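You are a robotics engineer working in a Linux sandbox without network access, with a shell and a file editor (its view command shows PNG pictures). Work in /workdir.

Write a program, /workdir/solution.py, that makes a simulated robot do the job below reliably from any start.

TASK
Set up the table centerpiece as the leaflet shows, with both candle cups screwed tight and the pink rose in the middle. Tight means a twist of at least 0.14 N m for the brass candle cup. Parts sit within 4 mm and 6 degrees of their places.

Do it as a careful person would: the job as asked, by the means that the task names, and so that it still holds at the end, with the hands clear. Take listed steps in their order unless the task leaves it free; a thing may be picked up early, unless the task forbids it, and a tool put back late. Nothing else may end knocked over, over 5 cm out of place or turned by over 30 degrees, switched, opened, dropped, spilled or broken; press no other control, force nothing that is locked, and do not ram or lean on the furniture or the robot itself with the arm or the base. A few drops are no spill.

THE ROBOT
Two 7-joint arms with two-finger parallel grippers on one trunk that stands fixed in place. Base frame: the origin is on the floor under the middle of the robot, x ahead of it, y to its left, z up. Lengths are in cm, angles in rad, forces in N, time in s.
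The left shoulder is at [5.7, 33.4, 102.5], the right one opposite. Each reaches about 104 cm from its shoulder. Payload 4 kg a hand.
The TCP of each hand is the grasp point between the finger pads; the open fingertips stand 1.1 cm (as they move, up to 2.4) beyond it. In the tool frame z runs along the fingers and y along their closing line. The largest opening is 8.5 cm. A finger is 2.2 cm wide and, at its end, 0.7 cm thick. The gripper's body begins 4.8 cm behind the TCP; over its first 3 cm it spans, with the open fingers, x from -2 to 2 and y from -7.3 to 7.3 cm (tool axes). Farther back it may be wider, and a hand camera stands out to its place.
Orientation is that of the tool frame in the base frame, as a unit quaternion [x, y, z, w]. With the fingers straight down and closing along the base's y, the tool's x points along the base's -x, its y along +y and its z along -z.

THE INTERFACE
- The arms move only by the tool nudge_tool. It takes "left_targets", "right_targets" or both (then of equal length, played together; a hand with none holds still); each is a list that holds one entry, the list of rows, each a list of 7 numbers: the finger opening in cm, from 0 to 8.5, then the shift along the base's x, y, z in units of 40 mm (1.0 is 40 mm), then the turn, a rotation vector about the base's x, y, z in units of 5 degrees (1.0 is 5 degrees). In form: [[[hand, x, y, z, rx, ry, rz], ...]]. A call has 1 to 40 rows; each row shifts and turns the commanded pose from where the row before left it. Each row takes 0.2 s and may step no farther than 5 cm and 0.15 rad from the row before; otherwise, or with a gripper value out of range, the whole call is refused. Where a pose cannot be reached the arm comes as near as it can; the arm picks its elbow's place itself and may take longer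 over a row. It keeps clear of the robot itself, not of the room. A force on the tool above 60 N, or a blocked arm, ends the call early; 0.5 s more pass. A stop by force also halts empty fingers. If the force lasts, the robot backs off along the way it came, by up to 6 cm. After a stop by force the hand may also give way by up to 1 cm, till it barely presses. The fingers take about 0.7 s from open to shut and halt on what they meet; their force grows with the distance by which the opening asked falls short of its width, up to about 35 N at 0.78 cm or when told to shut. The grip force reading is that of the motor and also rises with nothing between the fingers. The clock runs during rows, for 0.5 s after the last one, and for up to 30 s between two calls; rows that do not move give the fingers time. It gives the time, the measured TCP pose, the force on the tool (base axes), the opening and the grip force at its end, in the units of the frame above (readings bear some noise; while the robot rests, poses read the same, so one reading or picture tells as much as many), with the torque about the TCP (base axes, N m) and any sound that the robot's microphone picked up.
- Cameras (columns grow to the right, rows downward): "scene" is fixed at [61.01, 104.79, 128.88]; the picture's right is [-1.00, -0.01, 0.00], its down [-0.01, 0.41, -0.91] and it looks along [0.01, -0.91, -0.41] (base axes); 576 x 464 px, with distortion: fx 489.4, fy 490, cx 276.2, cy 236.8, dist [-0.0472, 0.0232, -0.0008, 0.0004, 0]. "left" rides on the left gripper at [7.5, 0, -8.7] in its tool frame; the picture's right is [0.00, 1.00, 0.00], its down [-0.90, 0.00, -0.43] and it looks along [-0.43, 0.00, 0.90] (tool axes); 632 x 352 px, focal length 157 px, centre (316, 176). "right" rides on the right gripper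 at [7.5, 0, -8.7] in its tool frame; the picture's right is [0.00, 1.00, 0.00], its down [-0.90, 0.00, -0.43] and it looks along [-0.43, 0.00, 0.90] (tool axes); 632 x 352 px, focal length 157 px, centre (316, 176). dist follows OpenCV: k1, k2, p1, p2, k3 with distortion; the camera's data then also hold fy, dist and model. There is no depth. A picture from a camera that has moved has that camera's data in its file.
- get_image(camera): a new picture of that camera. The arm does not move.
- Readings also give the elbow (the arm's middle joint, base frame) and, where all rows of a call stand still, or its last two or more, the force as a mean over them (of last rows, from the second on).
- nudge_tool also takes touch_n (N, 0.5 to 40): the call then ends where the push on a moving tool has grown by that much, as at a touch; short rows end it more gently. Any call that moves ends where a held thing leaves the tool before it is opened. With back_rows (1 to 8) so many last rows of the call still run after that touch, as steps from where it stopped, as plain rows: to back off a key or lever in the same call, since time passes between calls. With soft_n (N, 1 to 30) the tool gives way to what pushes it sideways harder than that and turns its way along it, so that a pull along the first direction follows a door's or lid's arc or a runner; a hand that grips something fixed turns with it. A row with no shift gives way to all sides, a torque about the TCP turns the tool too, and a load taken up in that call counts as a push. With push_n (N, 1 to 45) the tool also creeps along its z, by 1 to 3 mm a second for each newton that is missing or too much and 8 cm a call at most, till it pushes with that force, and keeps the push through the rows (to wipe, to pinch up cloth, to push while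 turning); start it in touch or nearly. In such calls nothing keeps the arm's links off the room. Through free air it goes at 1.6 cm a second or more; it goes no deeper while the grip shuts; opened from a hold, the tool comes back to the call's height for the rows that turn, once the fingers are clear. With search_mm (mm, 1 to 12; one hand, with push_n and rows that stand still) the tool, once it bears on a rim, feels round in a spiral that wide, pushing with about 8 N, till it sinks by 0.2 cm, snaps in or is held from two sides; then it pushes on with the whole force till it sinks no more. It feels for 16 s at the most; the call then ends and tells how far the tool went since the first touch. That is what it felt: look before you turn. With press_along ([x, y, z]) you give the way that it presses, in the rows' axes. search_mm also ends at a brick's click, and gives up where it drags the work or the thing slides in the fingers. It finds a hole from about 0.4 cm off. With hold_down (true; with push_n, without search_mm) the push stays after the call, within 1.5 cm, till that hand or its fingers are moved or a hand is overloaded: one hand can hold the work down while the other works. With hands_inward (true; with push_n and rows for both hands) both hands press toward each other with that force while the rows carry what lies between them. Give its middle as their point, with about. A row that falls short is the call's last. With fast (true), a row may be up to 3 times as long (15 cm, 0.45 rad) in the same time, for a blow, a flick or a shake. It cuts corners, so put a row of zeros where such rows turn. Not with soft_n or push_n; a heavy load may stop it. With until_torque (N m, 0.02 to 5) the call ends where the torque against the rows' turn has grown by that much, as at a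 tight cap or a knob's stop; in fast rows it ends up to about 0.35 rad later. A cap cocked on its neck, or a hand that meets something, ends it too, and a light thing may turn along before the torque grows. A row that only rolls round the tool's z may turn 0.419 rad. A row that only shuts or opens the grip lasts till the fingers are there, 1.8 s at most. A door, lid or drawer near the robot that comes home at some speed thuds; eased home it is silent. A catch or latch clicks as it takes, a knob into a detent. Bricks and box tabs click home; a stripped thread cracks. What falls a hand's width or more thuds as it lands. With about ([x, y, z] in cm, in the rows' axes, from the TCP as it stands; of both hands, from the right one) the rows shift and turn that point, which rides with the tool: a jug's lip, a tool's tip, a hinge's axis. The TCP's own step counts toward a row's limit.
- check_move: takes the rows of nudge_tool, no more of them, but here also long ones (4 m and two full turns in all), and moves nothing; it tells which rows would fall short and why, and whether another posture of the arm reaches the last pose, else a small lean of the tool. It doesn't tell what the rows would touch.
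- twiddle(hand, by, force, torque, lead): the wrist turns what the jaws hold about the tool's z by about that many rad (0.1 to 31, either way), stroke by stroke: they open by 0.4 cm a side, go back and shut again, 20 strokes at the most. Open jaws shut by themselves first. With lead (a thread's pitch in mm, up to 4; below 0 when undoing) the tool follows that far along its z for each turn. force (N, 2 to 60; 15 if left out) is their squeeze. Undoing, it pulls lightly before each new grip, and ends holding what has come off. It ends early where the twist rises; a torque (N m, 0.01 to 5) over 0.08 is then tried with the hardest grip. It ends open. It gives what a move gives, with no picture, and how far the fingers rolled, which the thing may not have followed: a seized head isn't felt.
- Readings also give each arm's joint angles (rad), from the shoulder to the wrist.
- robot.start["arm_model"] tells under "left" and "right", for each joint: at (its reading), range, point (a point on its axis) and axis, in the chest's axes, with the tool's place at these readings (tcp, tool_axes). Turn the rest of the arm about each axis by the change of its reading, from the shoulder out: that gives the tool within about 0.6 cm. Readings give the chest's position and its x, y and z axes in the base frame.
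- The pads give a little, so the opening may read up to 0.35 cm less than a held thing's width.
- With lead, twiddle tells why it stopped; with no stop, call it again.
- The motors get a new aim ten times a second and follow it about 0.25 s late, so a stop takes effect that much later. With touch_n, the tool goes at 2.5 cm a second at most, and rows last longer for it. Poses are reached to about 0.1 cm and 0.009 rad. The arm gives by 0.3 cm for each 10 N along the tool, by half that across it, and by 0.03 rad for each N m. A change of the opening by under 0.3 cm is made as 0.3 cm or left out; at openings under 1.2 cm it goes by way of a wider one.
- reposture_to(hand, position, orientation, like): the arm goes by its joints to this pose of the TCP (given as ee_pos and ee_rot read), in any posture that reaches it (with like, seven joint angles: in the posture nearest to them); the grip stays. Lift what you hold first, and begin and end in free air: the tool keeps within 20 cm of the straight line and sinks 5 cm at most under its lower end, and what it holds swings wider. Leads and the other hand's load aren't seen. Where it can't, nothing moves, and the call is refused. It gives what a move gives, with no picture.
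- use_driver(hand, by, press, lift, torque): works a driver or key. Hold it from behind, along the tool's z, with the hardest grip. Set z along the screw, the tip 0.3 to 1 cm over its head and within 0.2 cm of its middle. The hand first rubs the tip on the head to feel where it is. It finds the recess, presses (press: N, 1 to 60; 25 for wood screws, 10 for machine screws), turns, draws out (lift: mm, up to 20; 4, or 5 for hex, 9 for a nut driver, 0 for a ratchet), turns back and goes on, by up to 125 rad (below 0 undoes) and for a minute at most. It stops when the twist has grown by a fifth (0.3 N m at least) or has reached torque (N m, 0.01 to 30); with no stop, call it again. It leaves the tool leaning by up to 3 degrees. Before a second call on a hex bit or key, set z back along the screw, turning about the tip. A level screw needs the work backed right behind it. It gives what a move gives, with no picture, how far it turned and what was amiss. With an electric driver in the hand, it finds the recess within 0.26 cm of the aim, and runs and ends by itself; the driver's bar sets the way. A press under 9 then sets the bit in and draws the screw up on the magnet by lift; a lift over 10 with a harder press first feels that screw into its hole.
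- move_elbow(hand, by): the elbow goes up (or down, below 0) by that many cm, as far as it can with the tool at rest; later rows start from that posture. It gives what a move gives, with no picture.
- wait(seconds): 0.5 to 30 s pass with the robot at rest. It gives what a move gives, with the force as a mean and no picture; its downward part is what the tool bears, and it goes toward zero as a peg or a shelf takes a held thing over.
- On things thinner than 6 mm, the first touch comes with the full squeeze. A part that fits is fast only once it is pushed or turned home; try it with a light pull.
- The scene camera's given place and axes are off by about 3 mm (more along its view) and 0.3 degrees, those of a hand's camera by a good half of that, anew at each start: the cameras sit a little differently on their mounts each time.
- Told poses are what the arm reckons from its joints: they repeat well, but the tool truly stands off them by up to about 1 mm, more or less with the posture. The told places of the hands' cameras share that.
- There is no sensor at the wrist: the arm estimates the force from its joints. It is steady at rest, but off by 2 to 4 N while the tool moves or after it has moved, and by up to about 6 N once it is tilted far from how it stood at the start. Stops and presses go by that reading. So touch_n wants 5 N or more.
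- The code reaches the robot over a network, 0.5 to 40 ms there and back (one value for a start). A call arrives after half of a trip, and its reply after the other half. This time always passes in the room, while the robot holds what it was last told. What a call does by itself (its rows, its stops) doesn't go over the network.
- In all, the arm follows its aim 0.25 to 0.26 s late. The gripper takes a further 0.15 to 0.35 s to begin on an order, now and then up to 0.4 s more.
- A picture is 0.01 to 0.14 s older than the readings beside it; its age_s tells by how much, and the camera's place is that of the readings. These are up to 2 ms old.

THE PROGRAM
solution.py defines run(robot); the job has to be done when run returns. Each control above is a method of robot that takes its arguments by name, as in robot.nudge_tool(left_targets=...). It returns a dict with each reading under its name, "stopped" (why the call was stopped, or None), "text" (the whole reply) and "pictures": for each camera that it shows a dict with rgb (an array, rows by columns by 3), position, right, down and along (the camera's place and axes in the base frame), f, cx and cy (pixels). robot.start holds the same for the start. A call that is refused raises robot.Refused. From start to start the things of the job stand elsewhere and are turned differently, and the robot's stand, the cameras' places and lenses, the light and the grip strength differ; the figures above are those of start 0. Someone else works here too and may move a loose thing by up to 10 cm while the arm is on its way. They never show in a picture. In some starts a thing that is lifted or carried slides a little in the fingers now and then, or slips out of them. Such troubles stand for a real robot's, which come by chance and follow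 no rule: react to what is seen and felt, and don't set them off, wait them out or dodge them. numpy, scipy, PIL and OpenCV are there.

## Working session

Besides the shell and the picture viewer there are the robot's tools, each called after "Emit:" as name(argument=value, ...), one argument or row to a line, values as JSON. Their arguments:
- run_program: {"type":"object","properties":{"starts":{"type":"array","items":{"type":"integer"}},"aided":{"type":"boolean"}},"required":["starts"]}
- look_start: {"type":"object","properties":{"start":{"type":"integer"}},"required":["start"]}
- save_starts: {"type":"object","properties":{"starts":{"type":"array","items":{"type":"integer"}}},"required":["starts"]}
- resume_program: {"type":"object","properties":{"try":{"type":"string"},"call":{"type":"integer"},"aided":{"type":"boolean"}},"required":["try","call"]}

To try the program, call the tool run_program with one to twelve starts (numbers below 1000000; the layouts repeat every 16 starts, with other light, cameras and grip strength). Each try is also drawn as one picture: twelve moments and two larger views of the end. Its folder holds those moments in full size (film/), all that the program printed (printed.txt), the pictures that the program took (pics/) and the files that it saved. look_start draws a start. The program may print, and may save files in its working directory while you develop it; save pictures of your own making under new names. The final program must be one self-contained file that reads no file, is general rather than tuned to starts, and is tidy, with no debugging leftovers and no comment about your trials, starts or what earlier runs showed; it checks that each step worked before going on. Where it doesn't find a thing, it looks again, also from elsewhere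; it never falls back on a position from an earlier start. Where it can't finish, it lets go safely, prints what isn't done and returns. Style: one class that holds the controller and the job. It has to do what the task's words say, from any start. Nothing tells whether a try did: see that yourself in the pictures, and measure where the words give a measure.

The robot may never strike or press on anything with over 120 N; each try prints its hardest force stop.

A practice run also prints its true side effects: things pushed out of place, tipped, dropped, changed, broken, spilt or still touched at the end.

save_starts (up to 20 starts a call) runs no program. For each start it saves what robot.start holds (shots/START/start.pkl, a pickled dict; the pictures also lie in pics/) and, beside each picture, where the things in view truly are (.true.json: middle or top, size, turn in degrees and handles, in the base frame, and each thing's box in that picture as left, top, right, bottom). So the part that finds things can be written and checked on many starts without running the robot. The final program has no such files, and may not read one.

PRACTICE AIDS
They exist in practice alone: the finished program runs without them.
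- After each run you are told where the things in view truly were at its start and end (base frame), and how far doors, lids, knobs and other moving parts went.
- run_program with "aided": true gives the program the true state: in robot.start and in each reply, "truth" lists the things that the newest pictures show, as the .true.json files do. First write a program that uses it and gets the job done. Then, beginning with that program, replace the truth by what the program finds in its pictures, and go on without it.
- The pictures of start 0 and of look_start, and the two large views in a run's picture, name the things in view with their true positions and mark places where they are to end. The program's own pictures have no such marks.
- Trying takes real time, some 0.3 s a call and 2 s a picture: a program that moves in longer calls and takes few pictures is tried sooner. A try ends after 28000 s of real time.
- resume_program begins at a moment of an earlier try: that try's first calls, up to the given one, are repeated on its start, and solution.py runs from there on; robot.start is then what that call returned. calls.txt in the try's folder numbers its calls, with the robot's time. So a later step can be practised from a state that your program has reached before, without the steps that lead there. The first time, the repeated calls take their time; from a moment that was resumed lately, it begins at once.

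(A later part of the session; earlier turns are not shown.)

```bash
cd /workdir && ls && ls dev && wc -l src/*.py && cat mk.sh
```

```text
__pycache__
data
dev
mk.sh
pics
runs
shots
solution.py
src
start0
tr.py
v
cam.py
drop.py
drops.py
ed.py
ex0.py
ex1.py
ex2.py
ex3.py
ex4.py
ex5.py
ex6.py
fin.py
gst.py
iktest.py
kin.py
lg.sh
lib.py
mkres.py
mont.py
par.sh
survey.py
sv.py
t1.py
t10.py
t11.py
t12.py
t13.py
t14.py
t15.py
t16.py
t17.py
t18.py
t19.py
t2.py
t20.py
t21.py
t3.py
t4.py
t5.py
t6.py
t6s.py
t7.py
t8.py
t9.py
t_geo.py
top.py
trace.py
  250 src/a_geometry.py
  468 src/b_vision.py
  971 src/c_job.py
 1689 total
cd /workdir; if [ "$1" = final ]; then cat src/*.py > solution.py; else cat src/*.py dev/trace.py > solution.py; fi; python -m py_compile solution.py && echo ok
```

```bash
cd /workdir && cat src/a_geometry.py
```

```text
"""Sets up the table centerpiece in the leaflet's order: cups, tubes, candles, roses.

Lengths are in cm. A pose is a 4 x 4 matrix, and most helpers take whole stacks of them.
"""
import itertools
from contextlib import suppress
from copy import copy
from types import SimpleNamespace as Record

import cv2
import numpy as np
from scipy import ndimage
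from scipy.spatial.transform import Rotation

X, Y, Z = 0, 1, 2
HANDS = ("left", "right")
OTHER = {"left": "right", "right": "left"}

# ---------------------------------------------------------------- poses


def turn(axis, angle):
    """The rotation about a coordinate axis."""
    angle = np.asarray(angle, float)
    pose = np.tile(np.eye(4), angle.shape + (1, 1))
    i, j = (axis + 1) % 3, (axis + 2) % 3
    pose[..., i, i] = pose[..., j, j] = np.cos(angle)
    pose[..., j, i] = np.sin(angle)
    pose[..., i, j] = -np.sin(angle)
    return pose


def shift(x=0.0, y=0.0, z=0.0):
    offset = np.stack(np.broadcast_arrays(x, y, z), -1)
    pose = np.tile(np.eye(4), offset.shape[:-1] + (1, 1))
    pose[..., :3, 3] = offset
    return pose


def spin(vector):
    """The rotation that a rotation vector stands for."""
    pose = np.tile(np.eye(4), vector.shape[:-1] + (1, 1))
    pose[..., :3, :3] = Rotation.from_rotvec(vector.reshape(-1, 3)).as_matrix().reshape(vector.shape + (3,))
    return pose


def place(pose, points):
    """Points given in the frame of a pose, in the frame that holds the pose."""
    return points @ pose[..., :3, :3].swapaxes(-1, -2) + pose[..., None, :3, 3]


def local(pose, points):
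    return (points - pose[:3, 3]) @ pose[:3, :3]


def length(vectors):
    return np.linalg.norm(vectors, axis=-1)


def unit(vectors):
    return vectors / np.maximum(length(vectors), 1e-9)[..., None]


def wrap(angle):
    return (angle + np.pi) % (2 * np.pi) - np.pi


def difference(start, end):
    """The shift and the rotation vector from one pose to another, in base axes."""
    change = end[..., :3, :3] @ start[..., :3, :3].swapaxes(-1, -2)
    vector = Rotation.from_matrix(change.reshape(-1, 3, 3)).as_rotvec().reshape(change.shape[:-1])
    return end[..., :3, 3] - start[..., :3, 3], vector


def between(start, end, stride=2.0, sweep=0.08):
    """Evenly spaced poses after start, up to end, along a new third last axis."""
    step, vector = difference(start, end)
    count = int(max(length(step).max() / stride, length(vector).max() / sweep)) + 1
    share = np.arange(1, count + 1)[:, None] / count
    poses = spin(vector[..., None, :] * share) @ start[..., None, :, :]
    poses[..., :3, 3] = start[..., None, :3, 3] + step[..., None, :] * share
    return poses


def through(keys, stride=2.0, sweep=0.08):
    """Evenly spaced poses along the straight lines through key poses."""
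    keys = np.broadcast_arrays(*keys)
    legs = [between(a, b, stride, sweep) for a, b in zip(keys, keys[1:])]
    return np.concatenate([keys[0][..., None, :, :]] + legs, -3)


def aim(azimuth, lean):
    """A tool that leans from straight down toward an azimuth, with its camera on top."""
    return turn(Z, azimuth) @ turn(Y, np.pi - lean) @ turn(Z, np.pi)


def along(foot, axis):
    """A pose at foot whose z is the given axis."""
    axis = unit(np.asarray(axis, float))
    return shift(*foot) @ turn(Z, np.arctan2(axis[Y], axis[X])) @ turn(Y, np.arccos(np.clip(axis[Z], -1, 1)))


# ---------------------------------------------------------------- the robot's arms

SHOULDER = {"left": np.array([6.0, 33.0, 102.5]), "right": np.array([6.0, -33.0, 102.5])}
UPPER_ARM, FOREARM, HAND_LENGTH = 42.08, 31.43, 30.95
LINKS = ((0, 0), (0, 0), (1.18, 0), (0, UPPER_ARM), (-1.28, 0), (0, FOREARM), (0, 0))
SIDE = {"left": 1, "right": -1}
JOINT_SIGN = {"left": np.array([-1, 1, 1, 1, 1, 1, 1]), "right": np.array([1, 1, -1, 1, -1, 1, -1])}
JOINT_LOW = np.array([-3.054, -2.199, -3.054, 0.035, -3.054, -2.042, -3.054])
JOINT_HIGH = np.array([3.054, 2.199, 3.054, 2.53, 3.054, 2.042, 3.054])
LINK_RADIUS = 5.3
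REACH = 72.3


def forward(hand, joints):
    """The frames of the seven joints and of the TCP."""
    angles = joints * JOINT_SIGN[hand]
    frame, frames = shift(*SHOULDER[hand]), []
    for i, (aside, link) in enumerate(LINKS):
        frame = frame @ shift(y=aside * SIDE[hand], z=link) @ turn(Y if i % 2 else Z, angles[..., i])
        frames.append(frame)
    return frames + [frame @ shift(z=HAND_LENGTH) @ turn(Z, np.pi)]


def inverse(hand, pose, swivel, flip):
    """Rough joint angles for a pose; swivel swings the elbow outward from on top, flip (+-1) bends the wrist."""
    reach = wrist_offset(hand, pose)
    bend = np.arccos(np.clip((length(reach) ** 2 - UPPER_ARM ** 2 - FOREARM ** 2) / (2 * UPPER_ARM * FOREARM), -1, 1))
    heading = np.arctan2(reach[..., Y], reach[..., X])
    upper = (turn(Z, heading) @ turn(Y, np.arccos(unit(reach)[..., Z])) @ turn(Z, -swivel * SIDE[hand])
             @ turn(Y, -np.arctan2(FOREARM * np.sin(bend), UPPER_ARM + FOREARM * np.cos(bend))))
    wrist = (upper @ turn(Y, bend)).swapaxes(-1, -2)[..., :3, :3] @ (pose @ turn(Z, np.pi))[..., :3, :3]

    def euler(m, sign):
        return (np.arctan2(sign * m[..., Y, Z], sign * m[..., X, Z]), sign * np.arccos(np.clip(m[..., Z, Z], -1, 1)),
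                np.arctan2(sign * m[..., Z, Y], -sign * m[..., Z, X]))

    ahead = np.where(upper[..., X, Z] * np.cos(heading) + upper[..., Y, Z] * np.sin(heading) < 0, -1, 1)
    return np.stack(np.broadcast_arrays(*euler(upper, ahead), bend, *euler(wrist, flip)), -1) * JOINT_SIGN[hand]


def follow(hand, joints, path):
    """The joint angles along a path, for an arm that always moves its joints least."""
    track = []
    for k in range(path.shape[-3]):
        for _ in range(2):
            frames = forward(hand, joints)
            axes = np.stack([f[..., :3, Y if i % 2 else Z] for i, f in enumerate(frames[:7])], -2)
            arms = np.stack([frames[7][..., :3, 3] - f[..., :3, 3] for f in frames[:7]], -2)
            rates = np.concatenate([np.cross(axes, arms) / 100, axes], -1) * JOINT_SIGN[hand][:, None]
            step, vector = difference(frames[7], path[..., k, :, :])
            error = np.concatenate([step / 100, vector], -1)[..., None]
            change = rates @ np.linalg.solve(rates.swapaxes(-1, -2) @ rates + 1e-5 * np.eye(6), error)
            joints = joints + np.clip(change[..., 0], -0.3, 0.3)
        track.append(joints)
    return np.stack(track, -2)


def joint_room(joints):
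    """How far the joints are from their limits, the least of them."""
    return np.minimum(joints - JOINT_LOW, JOINT_HIGH - joints).min(-1)


def fingertip(opening):
    """How far the fingertips stand beyond the TCP."""
    return np.sqrt(5.75 ** 2 - (opening / 2 - 0.57) ** 2) - 3.3


def hand_balls(opening):
    """Balls (x, y, z, radius) that cover a hand, in its tool frame."""
    gap, tip, wide = opening / 2, fingertip(opening), opening / 8.5
    finger = [(x, gap + 0.4, tip - back, 0.45) for x in (-0.68, 0.68) for back in (0.42, 1.3, 2.2, 3.1)]
    finger += [(0, gap + 1.2, tip - 4.3, 1.35), (0, gap + 1.9, tip - 5.5, 1.4),
               (0, 3.4 + 2.3 * wide, -4.8 - 1.9 * wide, 1.45), (0, 4.2 + 0.8 * wide, -6.4 - 2.2 * wide, 1.5),
               (0, 1 + gap / 2, tip / 2 - 6.7, 1.8)]
    body = [(0, 0, -10, 3.9), (0, 0, -13, 3.9), (7.6, 0, -9.4, 2.1), (5.5, 0, -12.5, 1.8), (-4.6, 0, -9.8, 2.4),
            (-4.6, 0, -11.5, 2.4), (6, 2, -18.5, 3), (6, -2, -18.5, 3)]
    body += [(x, y, -7.4, 1.5) for x in (-2.1, 2.1) for y in (-0.9, 0.9)]
    body += [(0, 0, z, 4.7) for z in (-17.5, -21.5, -26)]
    return np.array(finger + [(x, -y, z, r) for x, y, z, r in finger] + body)


def carried(pose, balls):
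    """Balls that ride on a pose."""
    centres = place(pose, balls[:, :3])
    return np.concatenate([centres, np.broadcast_to(balls[:, 3:], centres.shape[:-1] + (1,))], -1)


def link_balls(frames):
    """Balls that cover an arm from the middle of its upper arm to its wrist."""
    upper = np.array([(0, 0, z, LINK_RADIUS) for z in np.linspace(UPPER_ARM / 2, UPPER_ARM, 4)])
    lower = np.array([(0, 0, z, LINK_RADIUS) for z in np.linspace(FOREARM / 5, FOREARM, 5)])
    return np.concatenate([carried(frames[2], upper), carried(frames[4], lower)], -2)


def arm_balls(hand, joints, balls):
    frames = forward(hand, joints)
    return np.concatenate([carried(frames[7], balls), link_balls(frames)], -2)


def wrist_offset(hand, pose):
    return pose[..., :3, 3] - HAND_LENGTH * pose[..., :3, Z] - SHOULDER[hand]


def raised(hand, pose, level):
    """A pose lifted to a level, and drawn toward the shoulder as far as the arm's reach demands."""
    if level < pose[Z, 3] + 0.1:
        return pose
    pose = shift(z=level - pose[Z, 3]) @ pose
    offset = wrist_offset(hand, pose)
    excess = max(length(offset[:2]) - np.sqrt(max(REACH ** 2 - offset[Z] ** 2, 0)) + 0.5, 0)
    return shift(*-excess * unit(offset[:2])) @ pose


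# ---------------------------------------------------------------- solids


def block(pose, half):
    return Record(pose=pose, half=np.array(half, float))


def drum(pose, radius, low, high):
    return Record(pose=pose @ shift(z=(low + high) / 2), half=np.array([radius, (high - low) / 2]))


def distance(solid, points):
    """From points to the surface of a block or drum, below zero inside it."""
    offsets = np.abs(local(solid.pose, points))
    if len(solid.half) == 2:
        offsets = np.stack([np.hypot(offsets[..., X], offsets[..., Y]), offsets[..., Z]], -1)
    offsets = offsets - solid.half
    return length(np.maximum(offsets, 0)) + np.minimum(offsets.max(-1), 0)


def clearance(balls, solids):
    """The least gap between each set of balls and the solids."""
    gaps = np.full(balls.shape[:-1], 99.0)
    for solid in solids:
        near = length(balls[..., :3] - solid.pose[:3, 3]) < length(solid.half) + 10
        gaps[near] = np.minimum(gaps[near], distance(solid, balls[near][:, :3]) - balls[near][:, 3])
    return gaps.min(-1)


def arm_solids(hand, joints):
    """Solids that cover a whole arm."""
    frames = forward(hand, joints)
    return [drum(frames[2], LINK_RADIUS, -5, UPPER_ARM + 5), drum(frames[4], LINK_RADIUS, -5, FOREARM + 5),
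            drum(frames[7], 4.8, -HAND_LENGTH - 5, -6), block(frames[7] @ shift(1.5, 0, -14), (8.5, 4.5, 7.5)),
            block(frames[7] @ shift(z=-4), (2, 7.3, 6.4))]
```

```bash
cd /workdir && sed -n 1,420p src/c_job.py
```

```text
# ---------------------------------------------------------------- ways to hold and to mount the parts

# For each kind, in the leaflet's order: its places along the base; the heights over the table of its foot when it
# first meets its seat, below which it counts as in, and when it is home; the opening that clears it; the openings
# read while it is held; how far off it has to look in the fingers for the pictures to be believed; and how far
# aside it is tried when it lands on the rim.
STEPS = {
    "cup": Record(places=STUDS, entry=4.5, sunk=4.25, home=BOARD, opening=4.8, widths=(1.8, 3.4), play=0.45, miss=0.35),
    "tube": Record(places=HOLES, entry=BOARD, sunk=2.6, home=1.2, opening=4, widths=(1.7, 2.5), play=0.3, miss=0.2),
    "candle": Record(places=STUDS, entry=7.3, sunk=6.4, home=5.1, opening=3.8, widths=(1.1, 2.4), play=0.18, miss=0.2),
    "rose": Record(places=HOLES, entry=10.0, sunk=6.5, home=1.8, opening=3, widths=(0.12, 0.9), play=0, miss=0.4),
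}
HOLDS = {"cup": "candle", "tube": "rose"}
THREAD_TURNS, THREAD_DEPTH = 3.0, 0.4
TIGHT = 0.22
# How a rose is leant toward the rim of its tube before it is let go, and the most that it may lean there (degrees).
SET_LEAN, MOST_LEAN = 2.6, 5.0
# The leans and bites with which the fingertips stay off the table when they take a lying tube or candle.
OFF_THE_TABLE = ((45, 0.1), (60, 0.35), (90, 0.7), (120, 0.35), (135, 0.1))


def grasps(kind):
    """Ways to hold a part: the tool's pose in the part's frame, a cost, and the arc of a screwing stroke.

    The pads meet the part's axis at a height, with the fingertips a bite beyond it and the tool at a lean to it.
    """
    if kind == "cup":
        strokes = ((0, 180, 0), (0, 90, 1), (15, 120, 0.5), (15, 60, 1.5), (28, 90, 1.2), (28, 60, 1.8),
                   (28, 30, 3.2), (40, 60, 2.5), (48, 30, 4), (62, 30, 7), (76, 30, 9))
        ways = [(1.6 + 0.9 * np.cos(np.radians(lean)) + 1.1 * np.sin(np.radians(lean)), lean, 0.9, cost, arc)
                for lean, arc, cost in strokes] + [(0.1, 180, 0.9, 3, 30), (-0.15, 165, 0.9, 3, 30)]
    elif kind == "tube":
        ways = [(6.8, 15, 1.2, 0, 0), (6.8, 30, 1.2, 0.3, 0), (6.8, 45, 1.2, 0.6, 0), (6.8, 62, 1.2, 0.6, 0),
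                (7.0, 76, 1.2, 1, 0), (7.0, 76, 0.55, 3, 0), (7.3, 88, 0.75, 2, 0)]
        ways += [(height, lean, bite, 4, 0) for height in (2, 4.4, 6.8) for lean, bite in OFF_THE_TABLE]
    elif kind == "candle":
        ways = [(11, 28, 1.2, 1, 0), (9.5, 45, 1.2, 0.3, 0), (8.5, 60, 1.2, 0, 0), (8.5, 74, 1.2, 0.2, 0),
                (10.5, 82, 0.9, 1.2, 0), (8, 87, 0.6, 2.5, 0)]
        ways += [(height, lean, bite - 0.1, 4, 0) for height in (4, 8.5) for lean, bite in OFF_THE_TABLE]
    else:
        ways = [(height, lean, bite, a + b + c, 0)
                for height, a in ((12, 0), (12.8, 0.8), (10.5, 0.8), (8.5, 4), (6.8, 6))
                for lean, b in ((72, 0.6), (84, 0), (94, 0.5), (102, 1.5)) for bite, c in ((0.9, 0), (0.5, 1.5))]
    tip = fingertip(np.mean(STEPS[kind].widths))
    return [Record(tool=shift(z=height) @ aim(0, np.radians(lean)) @ turn(Z, roll) @ shift(z=bite - tip),
                   cost=cost + (0.7 if roll else 0), arc=np.radians(arc))
            for height, lean, bite, cost, arc in ways for roll in ((0, np.pi) if lean else (0,))]


def part_balls(kind):
    """Balls that cover a part, in its own frame."""
    balls = []
    for radius, low, high in PARTS[kind].drums:
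        if high - low < radius:
            balls += [(*point, 0.3) for point in ring(radius - 0.3, (low + high) / 2, 20)]
        else:
            inset = min(radius, (high - low) / 2)
            count = int((high - low - 2 * inset) / max(radius, 0.6)) + 2
            balls += [(0, 0, z, radius) for z in np.linspace(low + inset, high - inset, count)]
    return np.array(balls)


def tool_gaps(poses, balls, solids):
    """The least gap to the solids or the table of balls that ride on each pose."""
    cover = carried(poses, balls)
    return np.minimum(clearance(cover, solids), (cover[..., Z] - cover[..., 3]).min(-1) - TABLE)


def look_pose(x, y, azimuth, lean, height=31.0):
    return shift(x, y, TABLE + height) @ aim(np.radians(azimuth), np.radians(lean))


REST = {"left": look_pose(42, 50, 5, 15, 33), "right": look_pose(42, -30, 15, 12, 33)}
SURVEY = {"right": ((46, -20, 17, 28), (60, -22, 10, 22), (58, -4, 20, 25), (44, -2, -25, 20), (42, -24, 30, 14)),
          "left": ((50, 38, 0, 28), (43, 20, -45, 18), (58, 26, -45, 28), (68, 8, -20, 22), (80, 22, -15, 28),
                   (88, 38, 0, 35), (78, 48, -20, 35), (64, 48, -45, 32))}
# The robot's own mast and shoulder plate, and the side of the room that the elbows keep out of.
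KEEP_OUT = [block(shift(-5, 0, 100), (12, 12, 100)), block(shift(0, 0, 60), (17, 48, 16)),
            block(shift(50, -98, 100), (100, 50, 100))]
MOUNT_SPREADS = {"left": np.repeat([0.2, 0.003], 3), "right": np.repeat([0.2, 0.003], 3),
                 "scene": np.array([0.3, 0.3, 0.6, 0.006, 0.006, 0.006])}
DRIFT, IN_FINGERS = np.repeat([0.1, 0.001], 3), np.array([0.5, 0.04, 0.5, 0.008, 0.15, 0.008])
AZIMUTHS = np.radians(np.arange(0, 360, 12))
MOST_SETBACKS, MOST_IN_A_ROW, MOST_RESETS = 24, 8, 7


class Centerpiece:
    """Finds the parts, plans and drives both arms, and mounts one part after the other.

    A step that goes wrong raises RuntimeError; the table is then looked over again and the work goes on.
    """

    def __init__(self, robot):
        self.robot, self.state = robot, robot.start
        self.opening = {hand: min(self.state[hand + "_width"], 8.5) for hand in HANDS}
        self.corrections, self.calibrated = {camera: np.eye(4) for camera in MOUNT_SPREADS}, False
        self.furnishings, self.loose, self.mounted = [], [], {}
        self.held, self.table = None, block(shift(70, 15, TABLE - 2.5), (60, 80, 2.5))
        self.surveys = self.streak = 0
        self.bad_leans = {spot: [] for spot in HOLES}
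        self.random = np.random.default_rng(0)

    # ------------------------------------------------------------ readings and plain moves

    def tcp(self, hand):
        return pose_of(self.state, hand)

    def joints(self, hand):
        return np.array(self.state[hand + "_joint angles"])

    def holds(self, hand):
        return self.held is not None and self.held.hand == hand

    def call(self, control, **arguments):
        """Runs one of the robot's controls and checks that a held part is still held."""
        self.state = getattr(self.robot, control)(**arguments)
        if self.held:
            hand, part = self.held.hand, self.held.part
            part.pose = self.tcp(hand) @ self.held.hold
            if self.state[hand + "_width"] < STEPS[part.kind].widths[0]:
                self.held = None
                raise RuntimeError(f"the {part.kind} slipped out of the fingers")

    def move(self, hand, keys, stride=3.0, sweep=0.11, **guards):
        """Goes through key poses in straight lines; with guards, tells whether the tool was held up on the way."""
        for stops in (list(keys), [keys[-1]]):
            path = through([self.tcp(hand)] + stops, stride, sweep)
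            steps, vectors = difference(path[:-1], path[1:])
            rows = np.column_stack([np.full(len(steps), self.opening[hand]), steps / 4, np.degrees(vectors) / 5])
            for batch in np.array_split(rows, (len(rows) + 39) // 40):
                self.call("nudge_tool", **{hand + "_targets": [batch.tolist()]}, **guards)
                if self.state["stopped"] and guards:
                    return True
                if self.state["stopped"]:
                    raise RuntimeError(f"the {hand} arm was stopped: {self.state['stopped']}")
            step, vector = difference(self.tcp(hand), keys[-1])
            if length(step) < 0.7 and length(vector) < 0.07:
                return False
            if "touch_n" in guards:
                return True
        raise RuntimeError(f"the {hand} arm fell short")

    def grip(self, hand, opening):
        self.opening[hand] = float(opening)
        self.call("nudge_tool", **{hand + "_targets": [[[float(opening), 0, 0, 0, 0, 0, 0]] * 2]})

    # ------------------------------------------------------------ what is where

    @property
    def base(self):
        return self.furnishings[0]

    def place_of(self, kind, spot):
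        return self.base.pose @ shift(spot, 0, STEPS[kind].home)

    def standing(self):
        """All things but the one in a hand."""
        return self.furnishings + self.loose + list(self.mounted.values())

    def occluders(self, seen_through=None):
        return [(thing, solid) for thing in self.standing() if thing is not seen_through for solid in solids_of(thing)]

    def obstacles(self, ignore=()):
        solids = [solid for thing, solid in self.occluders() if not any(thing is other for other in ignore)]
        return KEEP_OUT + (solids or [block(shift(70, 15, TABLE), (40, 60, 22))])

    def tool_balls(self, hand):
        """Balls that cover a hand as it is now, with what it holds."""
        balls = hand_balls(self.state[hand + "_width"])
        if self.holds(hand):
            balls = np.concatenate([balls, carried(self.held.hold, part_balls(self.held.part.kind))])
        return balls

    # ------------------------------------------------------------ planning

    @staticmethod
    def strain(hand, track, path, solids, margin=1.0):
        """How awkward joint tracks are; infinite where one falls short, nears a limit or closes in on a solid."""
        frames = forward(hand, track)
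        links = link_balls(frames)
        rooms = joint_room(track)
        gaps = np.minimum(clearance(links, solids), (links[..., Z] - links[..., 3]).min(-1) - TABLE)
        room, gap, jump = rooms.min(-1), gaps.min(-1), np.abs(np.diff(track, axis=-2)).max((-1, -2))
        sound = ((length(frames[7][..., :3, 3] - path[..., :3, 3]).max(-1) < 0.2) & (jump < 0.45)
                 & (room > np.minimum(0.13, rooms[..., 0] - 0.02))
                 & (gap > (margin if margin > 1 else np.minimum(margin, gaps[..., 0] - 0.3))))
        cost = (3 * ramp(room, 0.5, 0.13) + ramp(gap, 6, 1) + 2 * ramp(jump, 0.2, 0.45)
                + 0.25 * np.abs(track[..., [2, 4]]).max(-2).sum(-1))
        return np.where(sound, cost, np.inf)

    def routes(self, hand, keys, groups, opening, solids, costs=0.0, margin=0.25, keep=4):
        """The cheapest route of each group, out of candidates given as stacks of key poses."""
        keys = np.stack(np.broadcast_arrays(*keys))
        balls = hand_balls(opening)
        # Setbacks in a row shuffle the costs, so that other routes get their turn.
        costs = costs + 1.5 * max(self.streak - 1, 0) * self.random.random(groups.shape)
        reach = length(wrist_offset(hand, keys))
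        chosen = np.flatnonzero((reach.max(0) < REACH) & (reach.min(0) > 28) & np.isfinite(costs))
        for key in keys:
            cover = carried(key[chosen], balls)
            clear = (cover[..., Z] - cover[..., 3]).min(-1) > TABLE - 3
            clear[clear] = clearance(cover[clear], [self.table]) > 0.2
            clear[clear] = clearance(cover[clear], solids) > margin
            chosen = chosen[clear]
        if not len(chosen):
            return {}
        gap = clearance(carried(through(keys[:, chosen], 2.5, 0.25), balls), solids).min(-1)
        first = keys[0, chosen]
        overhead = clearance(carried(shift(z=np.arange(3, 16, 3))[:, None] @ first, balls), solids).min(0)
        facing = (unit(wrist_offset(hand, first)[:, :2]) * (first[:, :2, X] + first[:, :2, Z])).sum(-1)
        costs = (costs[chosen] + 4 * ramp(gap, margin + 1.5, margin) ** 2 + 4 * ramp(overhead, 2.5, 1)
                 + 0.4 * (1 - facing) + ramp(reach.max(0)[chosen], REACH - 3, REACH))
        order = [i for i in np.argsort(costs) if gap[i] > margin]
        order = [i for group in np.unique(groups) for i in [i for i in order if groups[chosen[i]] == group][:keep]]
        if not order:
            return {}
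        chosen, costs = chosen[order], costs[order]
        paths = through(keys[:, chosen], 2.5, 0.12)
        postures = np.stack([inverse(hand, paths[:, 0], swivel, flip)
                             for swivel in (-0.5, 0, 0.5, 1.0) for flip in (1, -1)], 1)
        which, how = np.nonzero(joint_room(postures) > 0.2)
        if not len(which):
            return {}
        tracks = follow(hand, postures[which, how], paths[which])
        totals = costs[which] + self.strain(hand, tracks, paths[which], solids, margin=1.5)
        best = {}
        for k in np.argsort(totals):
            i = chosen[which[k]]
            if np.isfinite(totals[k]) and groups[i] not in best:
                best[groups[i]] = Record(hand=hand, index=i, cost=totals[k], keys=keys[:, i], path=paths[which[k]],
                                         track=tracks[k], opening=opening)
        return best

    @staticmethod
    def hovering(hand, pose):
        """A route of a single pose, with the elbow on top."""
        return Record(hand=hand, path=pose[None], track=follow(hand, inverse(hand, pose, 0.0, 1), pose[None]))

    def around(self, hand, ignore=()):
        """The obstacles for one arm while the other rests."""
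        other = OTHER[hand]
        return self.obstacles(ignore) + arm_solids(other, self.hovering(other, REST[other]).track[0])

    def pick_routes(self, hand, part, ways, ignore=()):
        """For each way to hold a part, the best route: look, look closer, grasp, lift."""
        others = [solid for thing in self.loose + self.furnishings[3:] for solid in solids_of(thing)
                  if not any(thing is other for other in (part, *ignore))]
        rise = shift(z=np.arange(0.4, 9, 0.4)) @ part.pose
        if clearance(carried(rise, part_balls(part.kind)), others).min() < -0.3:
            return {}
        turns = turn(Z, AZIMUTHS)
        grasp = (part.pose @ turns @ np.array([way.tool for way in ways])[:, None]).reshape(-1, 4, 4)
        near = grasp @ shift(z=-6)
        groups = np.repeat(np.arange(len(ways)), len(turns))
        opening = STEPS[part.kind].opening
        crowded = clearance(carried(grasp, hand_balls(opening)), solids_of(part)) < 0.15
        return self.routes(hand, [shift(z=7) @ near, near, grasp, shift(z=9) @ grasp], groups, opening,
                           self.around(hand, (part, *ignore)), np.where(crowded, np.inf, 0))

    def set_routes(self, hand, kind, ways, target, spot, ignore=()):
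        """For each way to hold a part, the best route to a place: above, home, (stroke,) back, up."""
        step = STEPS[kind]
        rise = 4.0 if spot is None else step.entry - step.home + 2.5
        others = [solid for thing in self.loose for solid in solids_of(thing)
                  if not any(thing is other for other in ignore)]
        if clearance(carried(shift(z=np.arange(0, rise + 4)) @ target, part_balls(kind)), others).min() < 0.4:
            return {}
        turns = turn(Z, AZIMUTHS)
        tools = np.array([way.tool for way in ways])[:, None]
        home = (target @ turns @ tools).reshape(-1, 4, 4)
        above = shift(z=rise + 4) @ home
        if spot is not None:
            home = shift(z=np.repeat([self.short_of_home(kind, way.tool) for way in ways], len(turns))) @ home
        keys = [above, home]
        if kind == "cup" and spot is not None:
            arcs = np.array([way.arc for way in ways])[:, None]
            keys += [(target @ turn(Z, AZIMUTHS - share * arcs) @ tools).reshape(-1, 4, 4) for share in (0.5, 1, 0.5, 0)]
        back = home @ shift(z=-6)
        routes = self.routes(hand, keys + [back, shift(z=5) @ back], np.repeat(np.arange(len(ways)), len(turns)),
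                             step.opening, self.around(hand, ignore))
        for group, route in routes.items():
            route.spot, route.target, route.arc = spot, target, ways[group].arc
        return routes

    @staticmethod
    def short_of_home(kind, tool):
        """How far a rose that is held low on its stem has to slide by itself, as the fingers stay over the tube."""
        pads = place(tool, np.array([[0, 0, 1.5]]))[0, Z]
        return max(10.2 - pads, 0) if kind == "rose" else 0.0

    def open_spots(self, part):
        spots = [spot for spot in STEPS[part.kind].places if (part.kind, spot) not in self.mounted]
        return [spot for spot in spots if part.kind != "rose" or part.pink == (spot == 0)]

    def plans(self, parts, targets, ignore=()):
        """The best grasp and routes for each part, hand and target; a target is a pose and its spot on the base."""
        kind, found = parts[0].kind, []
        ways = grasps(kind)
        for hand in HANDS:
            picks = [self.pick_routes(hand, part, ways, ignore) for part in parts]
            usable = sorted({group for routes in picks for group in routes})
            for target, spot in targets if usable else ():
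                leaving = parts if len(parts) == 1 else []
                sets = self.set_routes(hand, kind, [ways[i] for i in usable], target, spot, (*ignore, *leaving))
                for part, routes in zip(parts, picks):
                    options = [(routes[i].cost + sets[k].cost + ways[i].cost, i, k) for k, i in enumerate(usable)
                               if i in routes and k in sets and (spot is None or spot in self.open_spots(part))]
                    if options:
                        cost, i, k = min(options)
                        found.append(Record(part=part, cost=cost, way=ways[i], pick=routes[i], set=sets[k]))
        return sorted(found, key=lambda plan: plan.cost)

    def roominess(self, part, poses):
        """For poses of a part on the table: its gap to other things, and a cost for being far from the hands."""
        balls = carried(poses, part_balls(part.kind)[::-3])
        room = np.minimum(clearance(balls, self.obstacles([part])), 7)
        overhang = (np.abs(local(self.table.pose, balls[..., :3])) - self.table.half)[..., :2].max((-1, -2))
        return np.where(overhang < -3, room, -np.inf), length(balls[..., :2].mean(-2) - [55, 10]) / 15

    def free_places(self, part, tip, height):
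        """Poses in which a part could wait on a bare patch of the table, the roomiest first."""
        spots = self.base.pose @ shift(*grid(np.arange(-24, 46, 3), np.arange(-18, 19, 2), [0]).T)
        rest = turn(Y, np.radians(tip))
        rest = turn(Z, AZIMUTHS if tip else [0]) @ shift(-rest[X, Z] * np.mean(PARTS[part.kind].shows), 0, height) @ rest
        poses, middles = (spots[:, None] @ rest).reshape(-1, 4, 4), np.repeat(spots[:, :2, 3], len(rest), 0)
        room, remote = self.roominess(part, poses)
        costs = np.where(room > 1.8, remote - room, np.inf)
        found = []
        while len(found) < 10 and np.isfinite(costs.min()):
            k = costs.argmin()
            found.append((poses[k], None))
            costs[(length(middles - middles[k]) < 7) & (poses[:, :3, Z] @ poses[k, :3, Z] > 0.7)] = np.inf
        return found

    def choose(self, kind):
        """The next part to carry and how: to the base, or else out of the way or into better reach; or None."""
        parts = [part for part in self.loose if part.kind == kind and self.open_spots(part)]
        if not parts:
            raise RuntimeError(f"no {kind} is in sight")
        spots = sorted({spot for part in parts for spot in self.open_spots(part)})
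        targets = [(self.place_of(kind, spot), spot) for spot in spots]
        plans = self.plans(parts, targets)
        if plans:
            # The part whose best plan is the most awkward goes first, while there is the most room.
            best = [next(plan for plan in plans if plan.part is part) for part in parts
                    if any(plan.part is part for plan in plans)]
            part = max(best, key=lambda plan: plan.cost).part
            return min((plan for plan in plans if plan.part is part),
                       key=lambda plan: plan.cost - 0.05 * plan.set.target[X, 3])
        ends = np.array([part.pose[:3, 3] for part in parts] + [target[:3, 3] for target, _ in targets])

        def remoteness(thing):
            return min(distance(solid, ends).min() for solid in solids_of(thing))

        def helps(plan):
            """Whether a part can go to the base once the thing is where the plan takes it."""
            before, plan.part.pose = plan.part.pose, plan.set.target
            found = self.plans(parts, targets)
            plan.part.pose = before
            return bool(found)

        others = sorted((thing for thing in self.loose if thing.kind != kind), key=remoteness)[:3]
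        blockers = [other for other in others if self.plans(parts, targets, [other])]
        if not blockers and self.plans(parts, targets, others):
            blockers = others
        detours = []
        for thing in blockers + parts:
            for rest in RESTS[thing.kind]:
                for plan in self.plans([thing], self.free_places(thing, *rest))[:8]:
                    if helps(plan):
                        return plan
                    detours.append((plan.part.pose[Z, Z] - plan.set.target[Z, Z] + self.random.random() / 3, plan))
        return min(detours, key=lambda pair: pair[0])[1] if detours else None

    def shove_routes(self, part):
        """Routes on which shut fingers push a fallen part toward a roomier, nearer spot: above, down, along, up."""
        spans = (11, 14, 17) if part.kind == "rose" else np.linspace(0, PARTS[part.kind].drums[0][2], 5)
        span, heading, azimuth, lean = np.array(list(itertools.product(
            spans, AZIMUTHS[::2], AZIMUTHS[::2], np.radians([5, 30, 50])))).T
        ways = turn(Z, heading)[:, :3, X]
        tips = (part.pose @ shift(z=span))[:, :3, 3] - 3.5 * ways
        start = shift(tips[:, X], tips[:, Y], TABLE + 0.35 + np.sin(lean)) @ aim(azimuth, lean) @ shift(z=-fingertip(0))
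        end = shift(*9 * ways.T) @ start
        room, remote = self.roominess(part, shift(*7 * ways.T) @ part.pose)
        free = clearance(carried(through([shift(z=7) @ start, start]), hand_balls(0)), solids_of(part)).min(-1) > 0.4
        costs = np.where(free & (room > 0), 8 * remote - room + np.abs(span - np.mean(spans)) / 3, np.inf)
        return [route for hand in HANDS
                for route in self.routes(hand, [shift(z=7) @ start, start, end, shift(z=7) @ end],
                                         np.arange(len(start)) // 45, 0, self.around(hand, [part]), costs).values()]

    # ------------------------------------------------------------ travelling

    @staticmethod
    def passable(path, balls, solids, margin):
        """Whether the tool keeps a margin along a path, or at least gains room from both of its ends on."""
        gaps = tool_gaps(path, balls, solids)
        run = np.concatenate([[0], np.cumsum(length(np.diff(path[:, :3, 3], axis=0)))])
        needed = np.minimum(gaps[0] + 0.1 * (run - 4).clip(0), gaps[-1] + 0.1 * (run[-1] - run - 4).clip(0)) - 0.2
        return (gaps > np.minimum(needed, margin)).all()

    def straight_way(self, route, solids):
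        """Key poses that lead up, across and down to a route and leave the arm in a good posture for it, or None."""
        hand, goal = route.hand, route.path[0]
        here, onward = self.tcp(hand), np.concatenate([route.path[:1], route.path])
        planned = self.strain(hand, np.concatenate([route.track[:1], route.track]), onward, solids)
        for level in max(here[Z, 3], goal[Z, 3]) + np.array([0, 4, 8, 13, 19, 26]):
            keys = [raised(hand, here, level), raised(hand, goal, level), goal]
            path = through([here] + keys)
            if self.passable(path, self.tool_balls(hand), solids, 2.5):
                track = follow(hand, self.joints(hand), path)
                if (np.isfinite(self.strain(hand, track, path, solids))
                        and self.strain(hand, follow(hand, track[-1], onward), onward, solids) < planned + 0.6):
                    return keys
        return None

    def ladder(self, hand, joints, solids):
        """The postures well clear of everything that lifting the tool straight up leads to, each with the rise."""
        pose, balls, found = forward(hand, joints)[7], self.tool_balls(hand), []
```

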